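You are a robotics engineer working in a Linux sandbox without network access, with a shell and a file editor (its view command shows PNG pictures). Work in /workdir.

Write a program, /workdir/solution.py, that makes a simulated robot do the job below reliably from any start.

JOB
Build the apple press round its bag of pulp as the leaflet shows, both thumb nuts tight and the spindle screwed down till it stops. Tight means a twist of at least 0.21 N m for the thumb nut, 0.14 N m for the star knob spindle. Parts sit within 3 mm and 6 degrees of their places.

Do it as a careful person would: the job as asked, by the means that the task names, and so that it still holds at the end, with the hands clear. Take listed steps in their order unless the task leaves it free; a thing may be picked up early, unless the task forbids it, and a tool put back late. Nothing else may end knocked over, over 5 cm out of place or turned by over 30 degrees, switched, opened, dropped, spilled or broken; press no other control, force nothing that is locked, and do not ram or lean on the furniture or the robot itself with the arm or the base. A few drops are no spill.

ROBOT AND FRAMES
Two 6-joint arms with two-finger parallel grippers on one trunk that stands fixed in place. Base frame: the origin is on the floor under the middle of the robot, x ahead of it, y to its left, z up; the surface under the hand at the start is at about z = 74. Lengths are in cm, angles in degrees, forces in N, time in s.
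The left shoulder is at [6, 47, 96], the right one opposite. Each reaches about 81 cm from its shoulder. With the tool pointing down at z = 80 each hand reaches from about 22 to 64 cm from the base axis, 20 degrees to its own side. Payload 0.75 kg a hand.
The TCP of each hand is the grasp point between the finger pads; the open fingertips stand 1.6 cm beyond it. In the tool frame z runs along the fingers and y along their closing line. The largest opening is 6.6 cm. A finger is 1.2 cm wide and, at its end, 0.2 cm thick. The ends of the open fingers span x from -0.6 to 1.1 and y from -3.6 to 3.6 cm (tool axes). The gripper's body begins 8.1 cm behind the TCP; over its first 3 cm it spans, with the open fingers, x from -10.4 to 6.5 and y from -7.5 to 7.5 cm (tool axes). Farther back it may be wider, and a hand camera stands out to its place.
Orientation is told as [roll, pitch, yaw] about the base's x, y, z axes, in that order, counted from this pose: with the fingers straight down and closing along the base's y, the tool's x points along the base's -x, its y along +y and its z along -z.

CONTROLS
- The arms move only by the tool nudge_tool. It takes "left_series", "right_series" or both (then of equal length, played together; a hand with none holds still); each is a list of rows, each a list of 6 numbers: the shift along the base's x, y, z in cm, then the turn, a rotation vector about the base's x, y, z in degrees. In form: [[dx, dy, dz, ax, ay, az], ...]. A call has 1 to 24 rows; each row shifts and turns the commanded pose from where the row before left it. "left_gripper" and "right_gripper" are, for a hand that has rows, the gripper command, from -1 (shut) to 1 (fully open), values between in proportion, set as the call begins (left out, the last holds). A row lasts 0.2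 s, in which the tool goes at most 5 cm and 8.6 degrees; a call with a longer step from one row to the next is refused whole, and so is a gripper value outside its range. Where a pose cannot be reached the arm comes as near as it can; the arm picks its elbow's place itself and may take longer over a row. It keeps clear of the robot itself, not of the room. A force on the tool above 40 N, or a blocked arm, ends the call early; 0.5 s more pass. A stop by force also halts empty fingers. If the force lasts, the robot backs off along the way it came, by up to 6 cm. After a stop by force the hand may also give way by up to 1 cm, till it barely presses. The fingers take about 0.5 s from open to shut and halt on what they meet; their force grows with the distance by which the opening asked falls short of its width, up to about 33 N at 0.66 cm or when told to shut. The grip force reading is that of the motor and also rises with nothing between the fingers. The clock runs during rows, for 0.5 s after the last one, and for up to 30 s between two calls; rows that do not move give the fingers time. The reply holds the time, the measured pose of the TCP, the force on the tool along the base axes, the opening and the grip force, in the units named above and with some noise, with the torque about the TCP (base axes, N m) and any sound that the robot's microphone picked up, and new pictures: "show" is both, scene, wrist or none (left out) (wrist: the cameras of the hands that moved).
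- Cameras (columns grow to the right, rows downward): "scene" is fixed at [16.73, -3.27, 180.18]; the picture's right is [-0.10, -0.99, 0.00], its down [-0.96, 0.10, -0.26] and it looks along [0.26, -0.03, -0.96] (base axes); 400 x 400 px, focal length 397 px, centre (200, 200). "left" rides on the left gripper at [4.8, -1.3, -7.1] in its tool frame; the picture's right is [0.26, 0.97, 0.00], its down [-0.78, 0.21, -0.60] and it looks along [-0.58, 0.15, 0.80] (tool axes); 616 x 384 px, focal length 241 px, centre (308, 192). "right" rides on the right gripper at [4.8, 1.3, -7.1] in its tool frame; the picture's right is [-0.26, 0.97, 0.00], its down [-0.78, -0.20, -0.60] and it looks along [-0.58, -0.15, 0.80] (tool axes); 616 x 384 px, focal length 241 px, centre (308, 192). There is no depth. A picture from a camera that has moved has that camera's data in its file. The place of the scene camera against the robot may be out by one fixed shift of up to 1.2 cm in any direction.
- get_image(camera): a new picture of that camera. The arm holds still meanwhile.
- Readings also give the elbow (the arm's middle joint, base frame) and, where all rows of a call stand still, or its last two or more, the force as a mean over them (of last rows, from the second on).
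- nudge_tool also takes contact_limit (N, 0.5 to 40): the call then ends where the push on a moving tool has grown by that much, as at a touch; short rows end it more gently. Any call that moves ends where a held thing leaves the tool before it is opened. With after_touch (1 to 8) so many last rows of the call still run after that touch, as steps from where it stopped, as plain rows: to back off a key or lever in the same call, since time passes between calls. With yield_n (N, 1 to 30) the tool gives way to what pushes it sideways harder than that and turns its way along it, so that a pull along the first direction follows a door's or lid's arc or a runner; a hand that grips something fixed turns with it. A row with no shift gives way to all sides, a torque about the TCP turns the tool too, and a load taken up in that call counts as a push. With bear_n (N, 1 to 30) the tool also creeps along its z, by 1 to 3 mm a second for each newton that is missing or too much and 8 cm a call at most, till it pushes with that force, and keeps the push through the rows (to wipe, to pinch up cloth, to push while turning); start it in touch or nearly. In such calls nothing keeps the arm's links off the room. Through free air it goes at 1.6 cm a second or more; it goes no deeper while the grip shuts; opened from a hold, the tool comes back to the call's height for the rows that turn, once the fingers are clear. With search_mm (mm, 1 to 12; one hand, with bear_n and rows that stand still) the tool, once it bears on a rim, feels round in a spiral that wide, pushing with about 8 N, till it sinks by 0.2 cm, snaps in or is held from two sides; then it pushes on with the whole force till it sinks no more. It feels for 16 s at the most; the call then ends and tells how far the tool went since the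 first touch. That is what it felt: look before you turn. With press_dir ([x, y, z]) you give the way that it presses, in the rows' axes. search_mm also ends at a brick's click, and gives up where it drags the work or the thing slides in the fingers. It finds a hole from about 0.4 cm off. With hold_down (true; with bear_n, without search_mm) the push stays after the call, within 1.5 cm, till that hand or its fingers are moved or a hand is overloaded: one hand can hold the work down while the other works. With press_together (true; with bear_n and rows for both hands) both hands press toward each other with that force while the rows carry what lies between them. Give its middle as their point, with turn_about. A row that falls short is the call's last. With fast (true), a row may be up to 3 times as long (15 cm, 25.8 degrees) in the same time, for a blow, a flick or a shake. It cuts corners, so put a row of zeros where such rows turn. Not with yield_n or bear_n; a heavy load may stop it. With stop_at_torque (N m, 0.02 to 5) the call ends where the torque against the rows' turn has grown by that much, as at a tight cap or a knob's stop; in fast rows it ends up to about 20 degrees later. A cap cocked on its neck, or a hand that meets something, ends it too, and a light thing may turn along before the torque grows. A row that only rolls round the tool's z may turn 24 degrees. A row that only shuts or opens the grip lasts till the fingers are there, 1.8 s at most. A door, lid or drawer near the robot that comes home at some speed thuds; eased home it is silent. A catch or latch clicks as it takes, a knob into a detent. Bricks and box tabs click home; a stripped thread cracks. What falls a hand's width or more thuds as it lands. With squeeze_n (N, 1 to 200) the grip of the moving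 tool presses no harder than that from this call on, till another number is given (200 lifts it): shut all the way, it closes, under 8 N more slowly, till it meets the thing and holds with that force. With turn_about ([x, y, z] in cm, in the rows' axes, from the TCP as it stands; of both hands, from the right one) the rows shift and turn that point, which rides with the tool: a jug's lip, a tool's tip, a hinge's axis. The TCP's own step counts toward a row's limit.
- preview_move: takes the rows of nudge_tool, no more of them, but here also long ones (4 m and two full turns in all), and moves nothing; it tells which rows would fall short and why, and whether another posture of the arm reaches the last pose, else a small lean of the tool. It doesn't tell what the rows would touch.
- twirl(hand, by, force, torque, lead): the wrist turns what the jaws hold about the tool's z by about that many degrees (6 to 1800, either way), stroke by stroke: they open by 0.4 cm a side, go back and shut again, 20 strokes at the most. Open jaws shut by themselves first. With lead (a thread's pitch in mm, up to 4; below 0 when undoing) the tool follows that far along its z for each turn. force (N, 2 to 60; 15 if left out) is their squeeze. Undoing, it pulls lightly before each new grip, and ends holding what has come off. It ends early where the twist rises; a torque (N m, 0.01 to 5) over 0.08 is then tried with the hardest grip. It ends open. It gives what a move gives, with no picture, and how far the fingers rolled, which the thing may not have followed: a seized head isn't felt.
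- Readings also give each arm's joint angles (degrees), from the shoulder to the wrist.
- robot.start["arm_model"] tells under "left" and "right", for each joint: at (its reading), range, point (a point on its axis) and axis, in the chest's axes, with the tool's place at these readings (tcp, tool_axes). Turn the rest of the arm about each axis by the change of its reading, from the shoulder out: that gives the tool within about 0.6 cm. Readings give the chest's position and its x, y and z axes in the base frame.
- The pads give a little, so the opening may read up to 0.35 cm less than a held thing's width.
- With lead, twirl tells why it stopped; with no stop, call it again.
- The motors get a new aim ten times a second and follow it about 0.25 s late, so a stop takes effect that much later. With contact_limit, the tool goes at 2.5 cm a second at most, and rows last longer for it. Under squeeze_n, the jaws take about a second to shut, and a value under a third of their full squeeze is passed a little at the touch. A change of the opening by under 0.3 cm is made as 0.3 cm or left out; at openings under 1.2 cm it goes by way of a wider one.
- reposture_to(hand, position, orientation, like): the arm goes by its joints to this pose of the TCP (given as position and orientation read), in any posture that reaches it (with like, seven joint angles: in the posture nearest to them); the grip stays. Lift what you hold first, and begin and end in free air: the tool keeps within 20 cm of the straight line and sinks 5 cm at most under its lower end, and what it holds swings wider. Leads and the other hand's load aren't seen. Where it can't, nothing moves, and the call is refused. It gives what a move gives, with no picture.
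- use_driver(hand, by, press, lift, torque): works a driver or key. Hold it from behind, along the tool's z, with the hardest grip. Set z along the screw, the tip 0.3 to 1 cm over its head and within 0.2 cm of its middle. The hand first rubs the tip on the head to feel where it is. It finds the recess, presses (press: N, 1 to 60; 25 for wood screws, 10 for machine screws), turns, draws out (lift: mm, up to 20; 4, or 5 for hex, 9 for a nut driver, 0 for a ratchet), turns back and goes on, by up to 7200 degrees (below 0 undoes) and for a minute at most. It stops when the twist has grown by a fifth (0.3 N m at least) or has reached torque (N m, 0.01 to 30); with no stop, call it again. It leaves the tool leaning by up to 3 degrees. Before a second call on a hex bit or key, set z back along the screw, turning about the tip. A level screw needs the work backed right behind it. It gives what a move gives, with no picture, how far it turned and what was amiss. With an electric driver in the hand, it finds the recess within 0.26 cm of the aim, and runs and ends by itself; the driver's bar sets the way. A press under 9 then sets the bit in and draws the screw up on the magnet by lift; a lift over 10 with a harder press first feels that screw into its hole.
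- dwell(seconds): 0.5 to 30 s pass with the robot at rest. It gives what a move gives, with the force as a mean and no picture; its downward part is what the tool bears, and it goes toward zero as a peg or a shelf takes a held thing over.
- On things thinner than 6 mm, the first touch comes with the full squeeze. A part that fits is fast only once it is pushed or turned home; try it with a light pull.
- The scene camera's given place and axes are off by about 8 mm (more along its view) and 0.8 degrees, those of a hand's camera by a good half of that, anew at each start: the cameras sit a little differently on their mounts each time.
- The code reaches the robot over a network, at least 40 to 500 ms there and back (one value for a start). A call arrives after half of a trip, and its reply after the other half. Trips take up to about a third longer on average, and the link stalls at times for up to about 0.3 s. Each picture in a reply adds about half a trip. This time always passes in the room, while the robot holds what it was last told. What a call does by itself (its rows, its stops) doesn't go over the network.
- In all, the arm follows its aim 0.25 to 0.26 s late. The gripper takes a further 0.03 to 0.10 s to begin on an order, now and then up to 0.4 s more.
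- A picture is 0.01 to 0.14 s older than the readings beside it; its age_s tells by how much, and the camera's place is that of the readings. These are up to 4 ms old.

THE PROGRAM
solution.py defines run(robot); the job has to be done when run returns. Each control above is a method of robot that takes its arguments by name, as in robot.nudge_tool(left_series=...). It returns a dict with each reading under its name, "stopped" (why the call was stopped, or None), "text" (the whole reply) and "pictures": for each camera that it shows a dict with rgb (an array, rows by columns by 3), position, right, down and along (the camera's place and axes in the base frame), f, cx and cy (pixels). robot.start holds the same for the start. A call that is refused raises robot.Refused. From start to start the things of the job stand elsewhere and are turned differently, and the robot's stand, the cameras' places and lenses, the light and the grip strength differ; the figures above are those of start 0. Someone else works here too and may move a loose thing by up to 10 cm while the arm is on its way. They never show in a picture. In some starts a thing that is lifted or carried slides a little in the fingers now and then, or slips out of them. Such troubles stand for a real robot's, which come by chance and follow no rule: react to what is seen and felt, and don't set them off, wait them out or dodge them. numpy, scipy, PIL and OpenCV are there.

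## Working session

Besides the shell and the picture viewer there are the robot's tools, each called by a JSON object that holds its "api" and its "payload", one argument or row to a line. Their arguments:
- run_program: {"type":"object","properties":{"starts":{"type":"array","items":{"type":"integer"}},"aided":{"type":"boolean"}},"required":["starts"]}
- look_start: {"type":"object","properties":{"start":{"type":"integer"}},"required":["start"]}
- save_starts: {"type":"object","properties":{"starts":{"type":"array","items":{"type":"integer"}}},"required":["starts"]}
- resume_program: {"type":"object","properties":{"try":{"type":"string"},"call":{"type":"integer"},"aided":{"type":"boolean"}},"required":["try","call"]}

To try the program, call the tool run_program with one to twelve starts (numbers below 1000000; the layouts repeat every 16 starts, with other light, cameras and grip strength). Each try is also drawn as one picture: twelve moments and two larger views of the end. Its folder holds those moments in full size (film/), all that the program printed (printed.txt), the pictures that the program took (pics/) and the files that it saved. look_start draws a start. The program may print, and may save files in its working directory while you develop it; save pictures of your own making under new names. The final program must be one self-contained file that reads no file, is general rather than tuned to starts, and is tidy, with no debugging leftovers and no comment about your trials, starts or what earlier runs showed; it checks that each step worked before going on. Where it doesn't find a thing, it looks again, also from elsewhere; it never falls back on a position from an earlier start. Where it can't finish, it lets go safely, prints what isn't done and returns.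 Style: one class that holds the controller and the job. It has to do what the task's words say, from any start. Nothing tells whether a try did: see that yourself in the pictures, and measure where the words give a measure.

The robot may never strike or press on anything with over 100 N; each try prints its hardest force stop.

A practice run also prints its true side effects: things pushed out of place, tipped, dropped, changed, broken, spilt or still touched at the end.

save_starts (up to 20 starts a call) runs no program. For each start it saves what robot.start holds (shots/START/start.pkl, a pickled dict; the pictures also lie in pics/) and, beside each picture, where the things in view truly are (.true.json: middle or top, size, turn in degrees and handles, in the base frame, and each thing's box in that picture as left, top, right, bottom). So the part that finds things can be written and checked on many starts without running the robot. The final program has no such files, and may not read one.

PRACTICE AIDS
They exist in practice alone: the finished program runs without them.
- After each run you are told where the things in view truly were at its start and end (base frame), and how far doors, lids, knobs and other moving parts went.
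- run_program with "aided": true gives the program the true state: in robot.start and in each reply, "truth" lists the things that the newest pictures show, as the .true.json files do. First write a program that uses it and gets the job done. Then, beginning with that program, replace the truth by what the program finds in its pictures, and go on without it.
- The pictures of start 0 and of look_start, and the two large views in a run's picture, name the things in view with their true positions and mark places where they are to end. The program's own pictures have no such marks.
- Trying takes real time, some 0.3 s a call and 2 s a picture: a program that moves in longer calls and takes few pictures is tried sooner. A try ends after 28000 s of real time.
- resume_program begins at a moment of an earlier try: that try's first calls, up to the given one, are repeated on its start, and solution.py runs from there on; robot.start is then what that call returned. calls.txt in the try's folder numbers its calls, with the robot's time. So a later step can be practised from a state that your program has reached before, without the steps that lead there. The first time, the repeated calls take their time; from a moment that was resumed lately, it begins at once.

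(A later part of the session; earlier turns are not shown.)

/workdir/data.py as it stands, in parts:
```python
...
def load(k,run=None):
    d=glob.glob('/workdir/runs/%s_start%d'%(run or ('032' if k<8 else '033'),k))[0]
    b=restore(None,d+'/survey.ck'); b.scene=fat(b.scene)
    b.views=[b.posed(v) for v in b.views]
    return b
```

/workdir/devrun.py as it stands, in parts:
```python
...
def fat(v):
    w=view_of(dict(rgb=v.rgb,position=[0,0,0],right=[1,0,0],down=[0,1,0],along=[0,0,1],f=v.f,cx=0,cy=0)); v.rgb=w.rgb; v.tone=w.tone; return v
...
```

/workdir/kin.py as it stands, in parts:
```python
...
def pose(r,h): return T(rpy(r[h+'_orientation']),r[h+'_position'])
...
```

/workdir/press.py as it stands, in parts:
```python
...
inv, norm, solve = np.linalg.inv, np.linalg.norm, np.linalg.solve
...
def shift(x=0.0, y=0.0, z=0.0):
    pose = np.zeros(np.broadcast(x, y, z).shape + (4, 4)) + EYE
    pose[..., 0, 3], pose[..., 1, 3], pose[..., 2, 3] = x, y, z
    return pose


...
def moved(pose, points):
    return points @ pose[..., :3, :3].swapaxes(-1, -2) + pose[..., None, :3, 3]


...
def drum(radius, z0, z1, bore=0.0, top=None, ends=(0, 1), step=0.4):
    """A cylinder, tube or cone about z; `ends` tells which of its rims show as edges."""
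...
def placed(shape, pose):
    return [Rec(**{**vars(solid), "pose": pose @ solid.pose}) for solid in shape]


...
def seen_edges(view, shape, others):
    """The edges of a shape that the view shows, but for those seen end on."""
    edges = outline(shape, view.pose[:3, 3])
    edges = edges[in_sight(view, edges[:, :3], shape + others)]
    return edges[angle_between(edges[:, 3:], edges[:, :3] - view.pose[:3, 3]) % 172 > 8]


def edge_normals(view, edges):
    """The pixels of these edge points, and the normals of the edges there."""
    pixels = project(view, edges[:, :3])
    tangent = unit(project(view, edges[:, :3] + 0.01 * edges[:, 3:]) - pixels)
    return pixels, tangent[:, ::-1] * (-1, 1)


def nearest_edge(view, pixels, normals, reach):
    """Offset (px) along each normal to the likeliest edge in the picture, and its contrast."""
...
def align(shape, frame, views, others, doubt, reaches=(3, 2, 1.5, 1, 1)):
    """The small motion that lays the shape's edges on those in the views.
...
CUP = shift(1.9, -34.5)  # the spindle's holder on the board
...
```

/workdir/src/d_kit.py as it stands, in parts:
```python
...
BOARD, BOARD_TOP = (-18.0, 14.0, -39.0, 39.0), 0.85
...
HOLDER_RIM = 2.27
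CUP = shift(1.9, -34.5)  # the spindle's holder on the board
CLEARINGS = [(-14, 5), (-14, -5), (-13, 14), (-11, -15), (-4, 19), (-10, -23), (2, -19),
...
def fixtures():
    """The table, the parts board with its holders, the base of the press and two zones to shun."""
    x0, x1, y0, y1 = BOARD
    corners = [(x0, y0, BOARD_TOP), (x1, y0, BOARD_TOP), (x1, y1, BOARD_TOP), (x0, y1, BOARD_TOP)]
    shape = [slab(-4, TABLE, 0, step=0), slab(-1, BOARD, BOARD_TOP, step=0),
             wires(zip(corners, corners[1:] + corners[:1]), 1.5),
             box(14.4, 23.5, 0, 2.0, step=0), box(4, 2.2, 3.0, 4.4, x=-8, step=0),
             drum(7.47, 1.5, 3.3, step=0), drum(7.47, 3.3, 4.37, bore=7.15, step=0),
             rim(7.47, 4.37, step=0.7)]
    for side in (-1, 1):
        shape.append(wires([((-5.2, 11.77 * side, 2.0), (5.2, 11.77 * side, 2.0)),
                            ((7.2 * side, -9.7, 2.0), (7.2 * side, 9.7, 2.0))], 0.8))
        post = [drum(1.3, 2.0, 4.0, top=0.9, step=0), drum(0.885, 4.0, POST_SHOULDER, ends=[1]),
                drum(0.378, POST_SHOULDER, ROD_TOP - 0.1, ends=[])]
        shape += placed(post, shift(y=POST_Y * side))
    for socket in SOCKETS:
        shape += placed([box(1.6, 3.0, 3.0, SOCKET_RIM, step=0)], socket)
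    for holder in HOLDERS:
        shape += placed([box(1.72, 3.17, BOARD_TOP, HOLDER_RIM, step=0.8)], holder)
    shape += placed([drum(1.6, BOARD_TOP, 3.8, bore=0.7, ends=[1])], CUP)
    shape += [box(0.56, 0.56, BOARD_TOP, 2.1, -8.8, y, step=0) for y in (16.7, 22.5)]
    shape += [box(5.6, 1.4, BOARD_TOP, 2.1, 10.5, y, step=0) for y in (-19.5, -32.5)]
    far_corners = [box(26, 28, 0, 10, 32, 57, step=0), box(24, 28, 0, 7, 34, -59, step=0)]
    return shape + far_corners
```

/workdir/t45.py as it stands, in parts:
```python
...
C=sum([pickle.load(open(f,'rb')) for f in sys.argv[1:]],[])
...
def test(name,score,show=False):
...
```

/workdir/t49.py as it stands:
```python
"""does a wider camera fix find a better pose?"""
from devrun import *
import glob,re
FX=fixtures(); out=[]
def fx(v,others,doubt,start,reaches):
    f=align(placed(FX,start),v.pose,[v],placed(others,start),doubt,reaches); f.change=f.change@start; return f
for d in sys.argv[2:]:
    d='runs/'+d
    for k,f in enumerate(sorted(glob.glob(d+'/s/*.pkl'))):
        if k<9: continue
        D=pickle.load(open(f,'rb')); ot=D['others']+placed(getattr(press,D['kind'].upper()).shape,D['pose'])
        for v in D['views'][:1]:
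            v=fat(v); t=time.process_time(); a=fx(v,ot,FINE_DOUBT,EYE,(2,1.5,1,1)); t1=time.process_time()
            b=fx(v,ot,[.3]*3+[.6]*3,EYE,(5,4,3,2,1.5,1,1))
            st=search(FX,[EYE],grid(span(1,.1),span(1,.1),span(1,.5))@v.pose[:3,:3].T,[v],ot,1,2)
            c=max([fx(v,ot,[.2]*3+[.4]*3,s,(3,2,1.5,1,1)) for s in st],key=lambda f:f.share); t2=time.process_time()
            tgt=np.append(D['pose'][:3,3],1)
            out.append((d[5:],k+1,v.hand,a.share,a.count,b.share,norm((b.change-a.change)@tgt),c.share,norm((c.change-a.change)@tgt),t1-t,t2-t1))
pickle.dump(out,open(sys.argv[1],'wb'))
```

View /workdir/v/m.png

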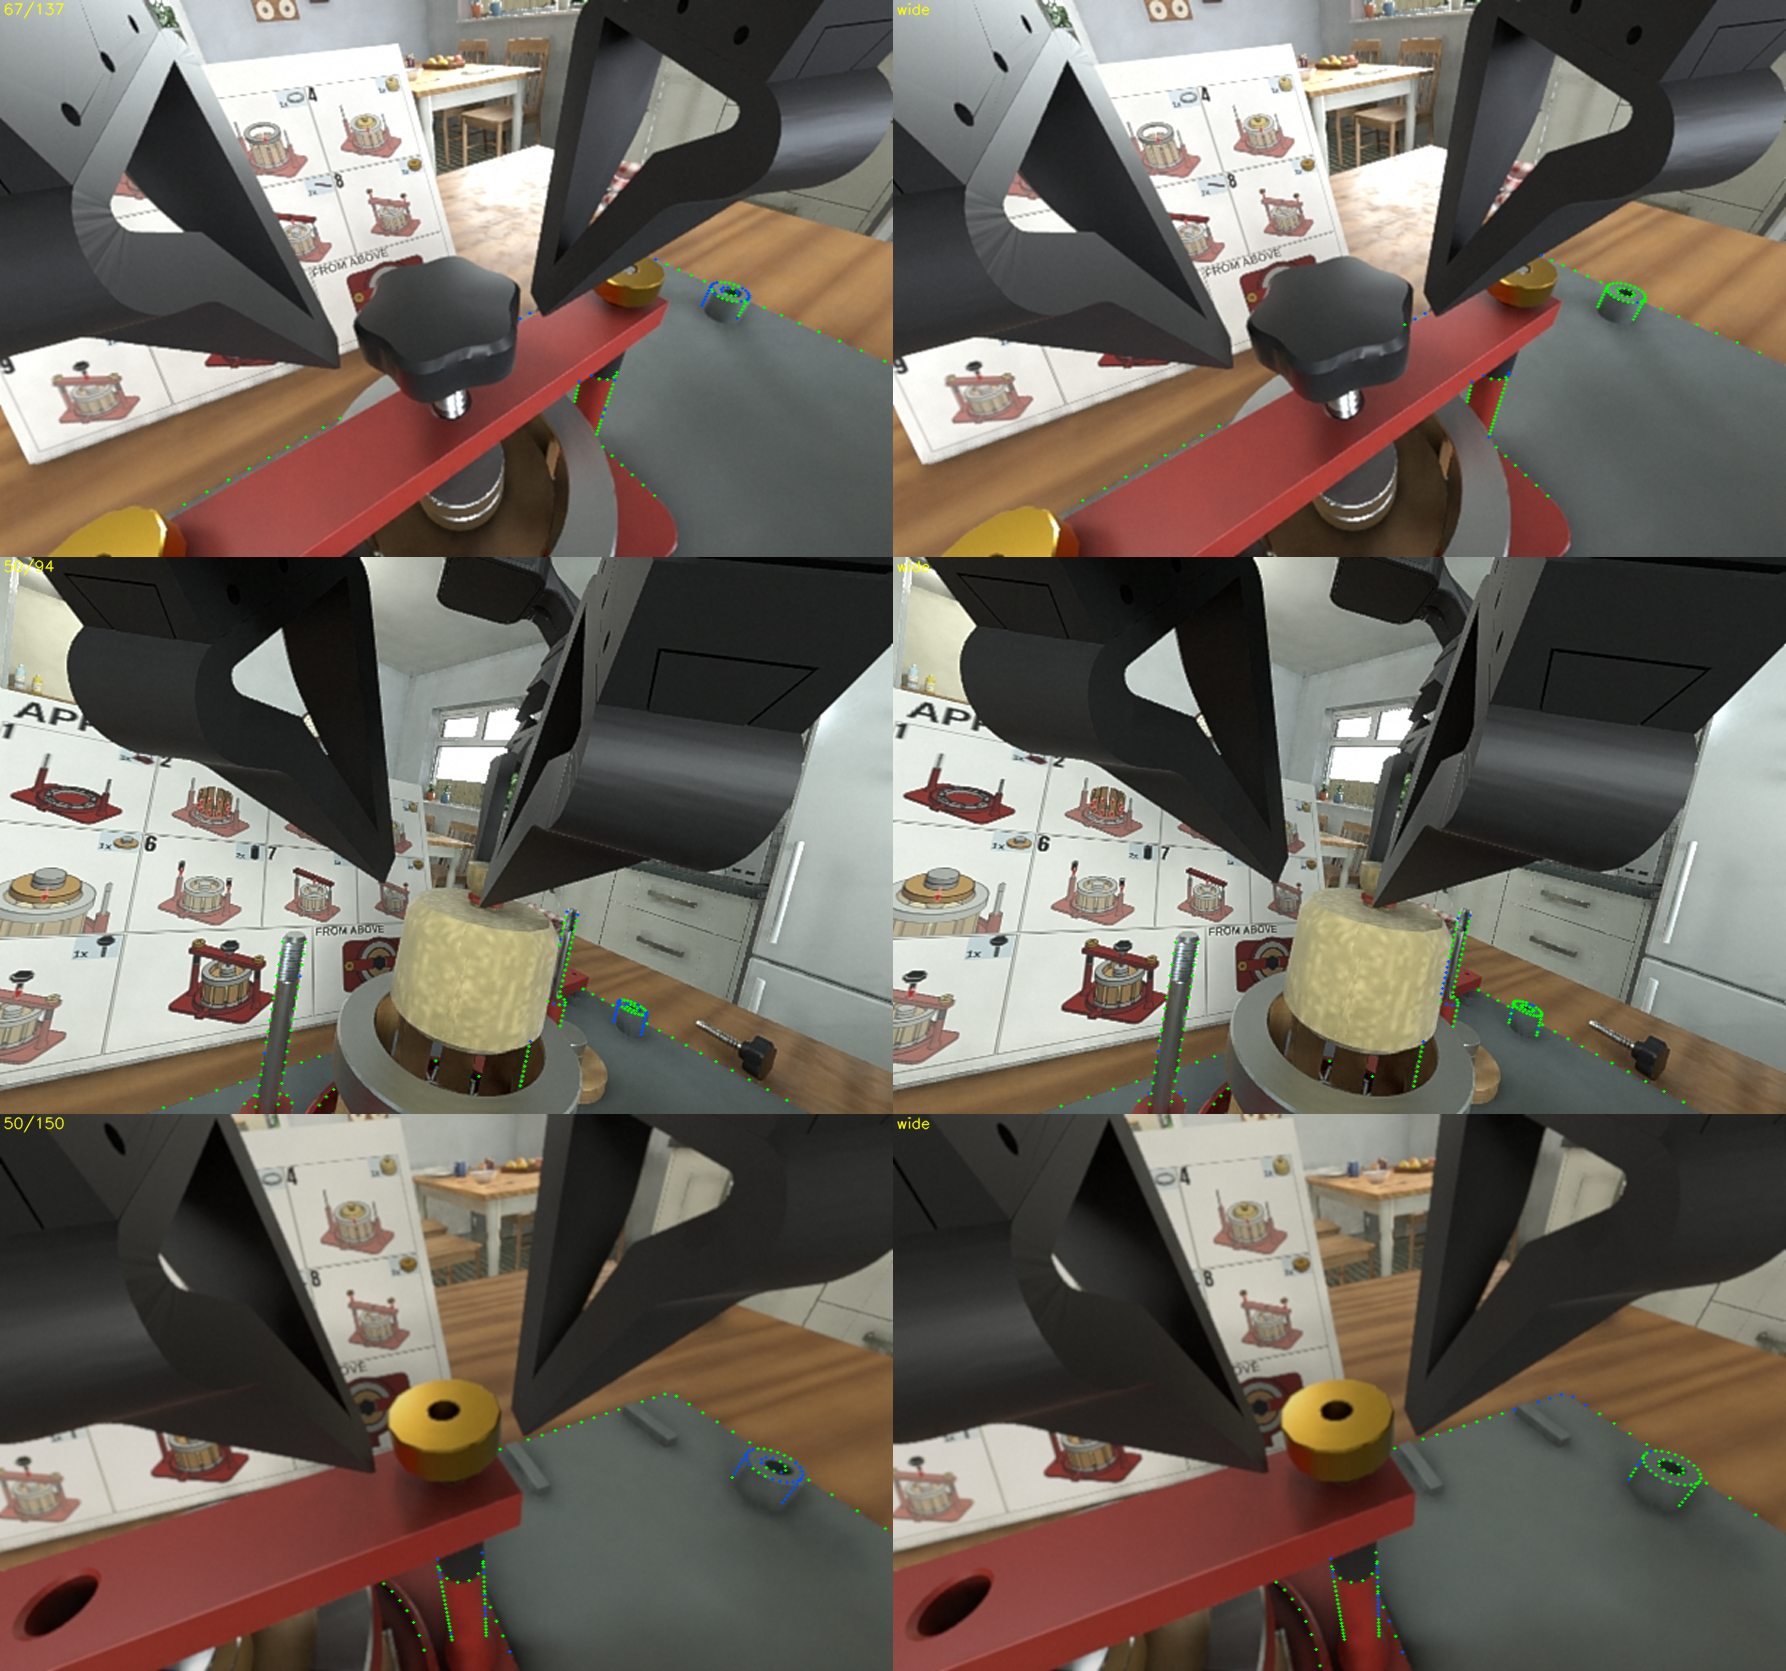

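```bash
cd /workdir && cat > t51.py <<'E'
"""position error of each fixture"""
from devrun import *
import glob
FX=fixtures(); idx=[i for i,s in enumerate(FX) if len(s.edges)]
cup=[i for i in idx if norm(FX[i].pose[:2,3]-CUP[:2,3])<.1][0]
def mute(s): return Rec(**{**vars(s),'edges':np.zeros((0,6)),'step':0})
F2=[mute(s) if i==cup else s for i,s in enumerate(FX)]
V=[]
for d in sys.argv[1:]:
    for k,f in enumerate(sorted(glob.glob('runs/'+d+'/s/*.pkl'))):
        if k>9 and k%3: continue
        D=pickle.load(open(f,'rb')); ot=D['others']+placed(getattr(press,D['kind'].upper()).shape,D['pose'])
        for v in D['views']:
            v=fat(v); a=align(F2,v.pose,[v],ot,[.15]*3+[.25]*3,(3,2,1.5,1,1))
            if a.count>150 and a.share>.6: v.pose=inv(a.change)@v.pose; V.append((v,ot))
print(len(V))
for i in idx:
    s=FX[i]; rest=[x for j,x in enumerate(FX) if j!=i]; d=np.zeros(3)
    for it,reach in enumerate((3,2,1.5,1) if i==cup else (1.5,1)):
        A=np.eye(3); b=np.zeros(3); n=0; met=0
        for v,ot in V:
            E=seen_edges(v,placed([s],shift(*d)),rest+ot)
            if len(E)<5: continue
            px,nr=edge_normals(v,E); off,con=nearest_edge(v,px,nr,reach); dep=(E[:,:3]-v.pose[:3,3])@v.pose[:3,2]
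            rate=np.c_[v.f*nr,-(nr*(px-v.centre)).sum(1)]/dep[:,None]@v.pose[:3,:3].T; w=np.clip(con/15,0,1)/(1+(off/(.6*reach))**2)
            A+=rate.T@(rate*w[:,None]); b+=rate.T@(w*off); n+=len(E); met+=(np.clip(con/8,0,1)*np.exp(-.5*(off/.8)**2)).sum()
        d=d+solve(A,b)
    print(i,s.kind,moved(s.pose,s.edges[:,:3]).mean(0).round(1),'shift',d.round(2),n,round(met/max(n,1),2))
E
export OMP_NUM_THREADS=1 OPENBLAS_NUM_THREADS=1; time python t51.py 047_start50 047_start57 047_start67 047_start71; python - <<'E'
import json,glob
for f in sorted(glob.glob('/workdir/shots/*/pics/*.true.json')):
    T=json.load(open(f)); T=T['things'] if isinstance(T,dict) else T
    p=[t for t in T if 'plate' in t['name']]; s=[t for t in T if 'spindle' in t['name'] and t['tilt']==0]
    if p and s: print(f[15:18],[round(a-b+c,1) for a,b,c in zip(s[0]['centre'],p[0]['centre'],(2.5,-19,0))][:2],s[0]['foot_top_z'],end='; ')
E
```

```text
168
2 wires [-2.   0.   0.8] shift [ 0.01 -0.01 -0.02] 6716 0.91
7 wires [-0.   0.   4.4] shift [ 0. -0.  0.] 5799 0.88
8 wires [-4.7 -4.1  2. ] shift [-0.02 -0.01  0.01] 1394 0.77
10 drum [-0.  -9.8 11.7] shift [-0.  0.  0.] 4837 0.82
12 wires [4.7 4.1 2. ] shift [-0.    0.   -0.01] 1876 0.83
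14 drum [-0.   9.8 11.7] shift [-0.  0.  0.] 5491 0.81
26 slab [ 8.5 34.   1.6] shift [ 0.02  0.02 -0.01] 927 0.69
27 slab [ 8.5 28.2  1.6] shift [-0.    0.01  0.01] 984 0.72
28 slab [ 8.5 22.4  1.6] shift [0.   0.01 0.01] 1110 0.76
29 slab [ 8.5 16.6  1.6] shift [ 0.   -0.    0.02] 1495 0.74
30 slab [ 0.  34.   1.6] shift [ 0.    0.01 -0.  ] 1029 0.69
31 slab [ 0.  28.2  1.6] shift [0.01 0.02 0.01] 1101 0.69
32 slab [ 0.  22.4  1.6] shift [0.   0.   0.02] 1163 0.72
33 slab [ 0.  16.6  1.6] shift [0.   0.   0.01] 1303 0.71
34 slab [-8.5 34.   1.6] shift [-0.01  0.01 -0.  ] 891 0.74
35 slab [-8.5 28.2  1.6] shift [-0.01  0.02  0.02] 1126 0.73
36 drum [  1.9 -34.5   3.8] shift [-0.36 -0.07  0.05] 1744 0.77
real	0m9.485s
user	0m7.787s
sys	0m0.933s
```

```bash
cd /workdir && sed -i 's/^CUP = shift(1.9, -34.5)/CUP = shift(1.5, -34.5)/; s/drum(1.6, BOARD_TOP, 3.8, bore=0.7, ends=\[1\])/drum(1.6, BOARD_TOP, 3.85, bore=0.7, ends=[1])/' src/d_kit.py && ./build.sh && export OMP_NUM_THREADS=1 OPENBLAS_NUM_THREADS=1 && cat >> t51.py <<'E'
for r in 1.4,1.5,1.6,1.7:
  row=[]
  for bore in .5,.6,.7,.8:
    S=placed([drum(r,BOARD_TOP,3.85,bore=bore,ends=[1])],CUP); n=met=0
    for v,ot in V:
        E=seen_edges(v,S,[x for j,x in enumerate(FX) if j!=cup]+ot)
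        if len(E)<5: continue
        px,nr=edge_normals(v,E); off,con=nearest_edge(v,px,nr,1); n+=len(E); met+=(np.clip(con/8,0,1)*np.exp(-.5*(off/.8)**2)).sum()
    row.append(round(met/n,2))
  print(r,*row)
E
python t51.py 047_start50 047_start57 047_start67 047_start71 047_start54 047_start68 | tail -5
```

```text
undefined set() unused set()
unknown attrs set() 1990 lines
36 drum [  1.5 -34.5   3.8] shift [ 0.04 -0.07 -0.  ] 2115 0.76
1.4 0.44 0.48 0.5 0.47
1.5 0.58 0.62 0.64 0.61
1.6 0.66 0.7 0.71 0.68
1.7 0.54 0.57 0.59 0.56
```

```bash
cd /workdir && sed -i 's/^CUP = shift(1.5, -34.5)/CUP = shift(1.52, -34.55)/' src/d_kit.py && ./build.sh && export OMP_NUM_THREADS=1 OPENBLAS_NUM_THREADS=1 && (python t49.py w0.pkl 047_start49 047_start70 047_start50 047_start57 047_start68 045_start49 045_start48 045_start56 & python t49.py w1.pkl 047_start54 047_start64 047_start67 047_start69 047_start71 045_start52 045_start58 045_start60; wait); python - <<'E'
import pickle,numpy as np
R=pickle.load(open('/workdir/w0.pkl','rb'))+pickle.load(open('/workdir/w1.pkl','rb'))
print(len(R))
for r in R:
    if r[5]>r[3]+.07 and r[4]>75: print(r[0][:3],r[0][-2:],r[1],r[2],'fine %.2f n%d | wide %.2f d%.2f'%r[3:7],end=' ;; ')
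E
```

```text
undefined set() unused set()
unknown attrs set() 1990 lines
1894
047 49 15 right fine 0.57 n136 | wide 0.71 d0.26 ;; 047 49 16 right fine 0.58 n136 | wide 0.69 d0.27 ;; 047 49 17 right fine 0.58 n136 | wide 0.72 d0.27 ;; 047 49 18 right fine 0.54 n233 | wide 0.68 d0.25 ;; 047 49 19 right fine 0.55 n231 | wide 0.69 d0.23 ;; 047 49 20 right fine 0.59 n141 | wide 0.72 d0.25 ;; 047 49 21 right fine 0.58 n137 | wide 0.72 d0.26 ;; 045 49 112 right fine 0.52 n105 | wide 0.66 d0.04 ;; 045 49 115 right fine 0.51 n111 | wide 0.66 d0.05 ;; 045 49 116 right fine 0.64 n107 | wide 0.72 d0.08 ;; 045 49 117 right fine 0.56 n108 | wide 0.71 d0.03 ;; 
```

```bash
cd /workdir && cat > t52.py <<'E'
import sys; sys.argv=['','cand0.pkl','cand1.pkl']
import t45
from t45 import *
t45.C[:]=[c for c in C if not c['r']['d'].endswith('49')]
test('oracle',lambda i,f:-f['err']); test('now',lambda i,f:f['share']+.02*(i==0))
for w in 0,.5:
  for a,cap in (.05,1),(.1,1),(.15,1),(.2,.5),(.1,.5),(.15,.5):
    test('w %s away %s %s'%(w,a,cap),lambda i,f:f['share']+w*f[.15]+.02*(i==0)-a*min(f['away'],cap))
for c in C:
    if c['mode']==1 and c['r']['kind']=='stave' and c['r']['what']=='grip':
        b=max(c['F'],key=lambda f:f['share']); 
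        if b['err']>.35: print(c['r']['d'][-2:],c['r']['n'],'%.2f %.2f|%s'%(b['err'],b['share'],c['r']['src'].split(']')[1].split()[0]),end='; ')
E
python t52.py
```

```text
oracle                    2/229   15/229    0/112    1/112    0/116    0/116    1/288    3/288
now                       5/229   21/229    6/112    5/112    2/116    1/116    5/288    5/288
w 0 away 0.05 1           3/229   20/229    4/112    5/112    1/116    1/116    3/288    5/288
w 0 away 0.1 1            3/229   25/229    3/112    4/112    1/116    1/116    3/288    6/288
w 0 away 0.15 1           3/229   33/229    1/112    5/112    1/116    1/116    3/288    9/288
w 0 away 0.2 0.5          3/229   23/229    1/112    5/112    0/116    1/116    3/288    7/288
w 0 away 0.1 0.5          3/229   21/229    3/112    5/112    1/116    1/116    3/288    5/288
w 0 away 0.15 0.5         3/229   22/229    3/112    5/112    1/116    1/116    3/288    6/288
w 0.5 away 0.05 1         3/229   20/229    3/112    5/112    0/116    1/116    3/288    6/288
w 0.5 away 0.1 1          3/229   21/229    3/112    5/112    0/116    1/116    2/288    7/288
w 0.5 away 0.15 1         3/229   28/229    1/112    4/112    0/116    1/116    2/288    9/288
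w 0.5 away 0.2 0.5        3/229   21/229    2/112    6/112    0/116    0/116    2/288    7/288
w 0.5 away 0.1 0.5        3/229   20/229    3/112    6/112    0/116    0/116    2/288    6/288
w 0.5 away 0.15 0.5       3/229   21/229    3/112    6/112    0/116    0/116    2/288    6/288
50 75 3.62 0.73|0.85; 54 16 0.37 0.69|0.67; 57 20 0.46 0.76|0.79; 57 60 0.43 0.79|0.81; 57 68 2.54 0.73|0.76; 69 33 1.39 0.68|0.75; 69 49 0.86 0.79|0.78; 69 53 1.66 0.74|0.74; 69 59 0.45 0.70|0.76; 71 37 0.47 0.73|0.81; 71 69 1.43 0.81|0.88; 50 74 3.62 0.71|0.87; 64 33 1.00 0.77|0.81; 67 37 0.45 0.69|0.72; 67 57 0.67 0.80|0.79; 67 69 1.78 0.76|0.84; 68 67 0.43 0.84|0.84; 69 54 0.93 0.82|0.83; 70 16 0.65 0.75|0.78; 
```

```bash
cd /workdir && cat t36.py; for d in runs/047_* runs/045_*; do grep -A14 "^MOVE stave .* w2.56" $d/log.txt | grep -E "^grip" | awk '{gsub(/[][]/," "); printf "%s ", $7}'; done | cut -c1-600
```

```text
"""kinematic dry run comparing planners"""
from devrun import *
import press_old
press.log=lambda *a: None
ST=[]
class Sim(PressBuilder):
    def run_through(s,hand,stops):
        for st in stops: s.arms[hand].joints=np.array(st)
    def sync(s,hand): pass
    def set_opening(s,hand,w,**k): s.arms[hand].width=w
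    def route(s,hand,goal,margin=1.2):
        t=time.time(); r=PressBuilder.route(s,hand,goal,margin); t1=time.time()
        if COMPARE and (r is None or len(r)>1):
            s.sweep=lambda *a: sweep(*a[1:]); o=press_old.PressBuilder.route(s,hand,goal,margin); del s.sweep; t2=time.time()
            def m(r):
                if r is None: return (np.nan,)*3
                J=np.array([s.arms[hand].joints]+list(r)); return norm(np.diff(J,axis=0)*LEVERS,axis=1).sum(),len(r),s.tool(hand,J)[:,2,3].max()
            ST.append((s.arms[hand].held is not None,margin,t1-t,t2-t1,*m(r),*m(o)))
        return r
def dry(b,verbose=False):
    for i,(part,target) in enumerate(b.steps()):
        if part.pose is None: part.pose=target.pose; continue
        for _ in range(4):
            plan=b.first_leg(part,target); hand=plan.hand; arm=b.arms[hand]
            if verbose: print(i,part.kind.name,ps(plan))
            part.pose,rise=plan.start,b.source_of(part).rise; tool=part.pose@plan.hold.pose
            try:
                b.set_opening(hand,min(plan.hold.width+plan.spare,OPEN)); b.travel(hand,b.joints_for(hand,tool@shift(z=-BACK_OFF)))
                arm.held,arm.grip,arm.width=part,inv(plan.hold.pose),plan.hold.width; arm.joints=b.joints_for(hand,shift(z=rise)@tool)
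                b.travel(hand,b.joints_for(hand,b.carrying(plan,plan.target.rise))); b.watch(hand,part)
                arm.joints=b.joints_for(hand,b.carrying(plan,plan.drop)@shift(z=-BACK_OFF)); arm.width+=LET_GO
            except RuntimeError as e: print('  FAIL',i,part.kind.name,e); arm.joints=REST.copy()
            arm.held=None; part.pose=plan.goal
            if sits(part,target): break
if __name__=='__main__':
    COMPARE=True
    for k in sys.argv[1:]:
        b=restore(None,'runs/040_start%s/stock.ck'%k,Sim); dry(b)
    S=np.array(ST); np.set_printoptions(precision=2,suppress=True,linewidth=200)
    for held in 0,1:
        T=S[S[:,0]==held]; ok=~np.isnan(T).any(1)
        print('held',held,len(T),'fail new',np.isnan(T[:,4]).sum(),'old',np.isnan(T[:,7]).sum(),'only new fails',(np.isnan(T[:,4])&~np.isnan(T[:,7])).sum(),'time',T[:,2:4].mean(0),T[:,2:4].max(0),'new',T[ok,4:7].mean(0),T[ok,4:7].max(0),'old',T[ok,7:].mean(0),T[ok,7:].max(0))
    for m in 1.8,1.2,.6,.25: print(m,[( (S[:,1]==m)&(S[:,0]==h)).sum() for h in (0,1)],[np.isnan(S[(S[:,1]==m)&(S[:,0]==h),4]).sum() for h in (0,1)])
1.16 -0.72 -0.35 0.58 0.18 -0.66 0.36 -0.41 -0.03 -3.29 0.22 0.02 0.27 -1.08 0.84 0.31 -0.65 -0.67 0.06 1.24 -0.04 2.21 0.45 -2.63 -0.5 2.04 2.02 1.33 0.12 0.96 0.62 -0.84 1.08 -0.59 -0.9 -0.07 -1.53 0.97 -0.33 -0.84 
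```

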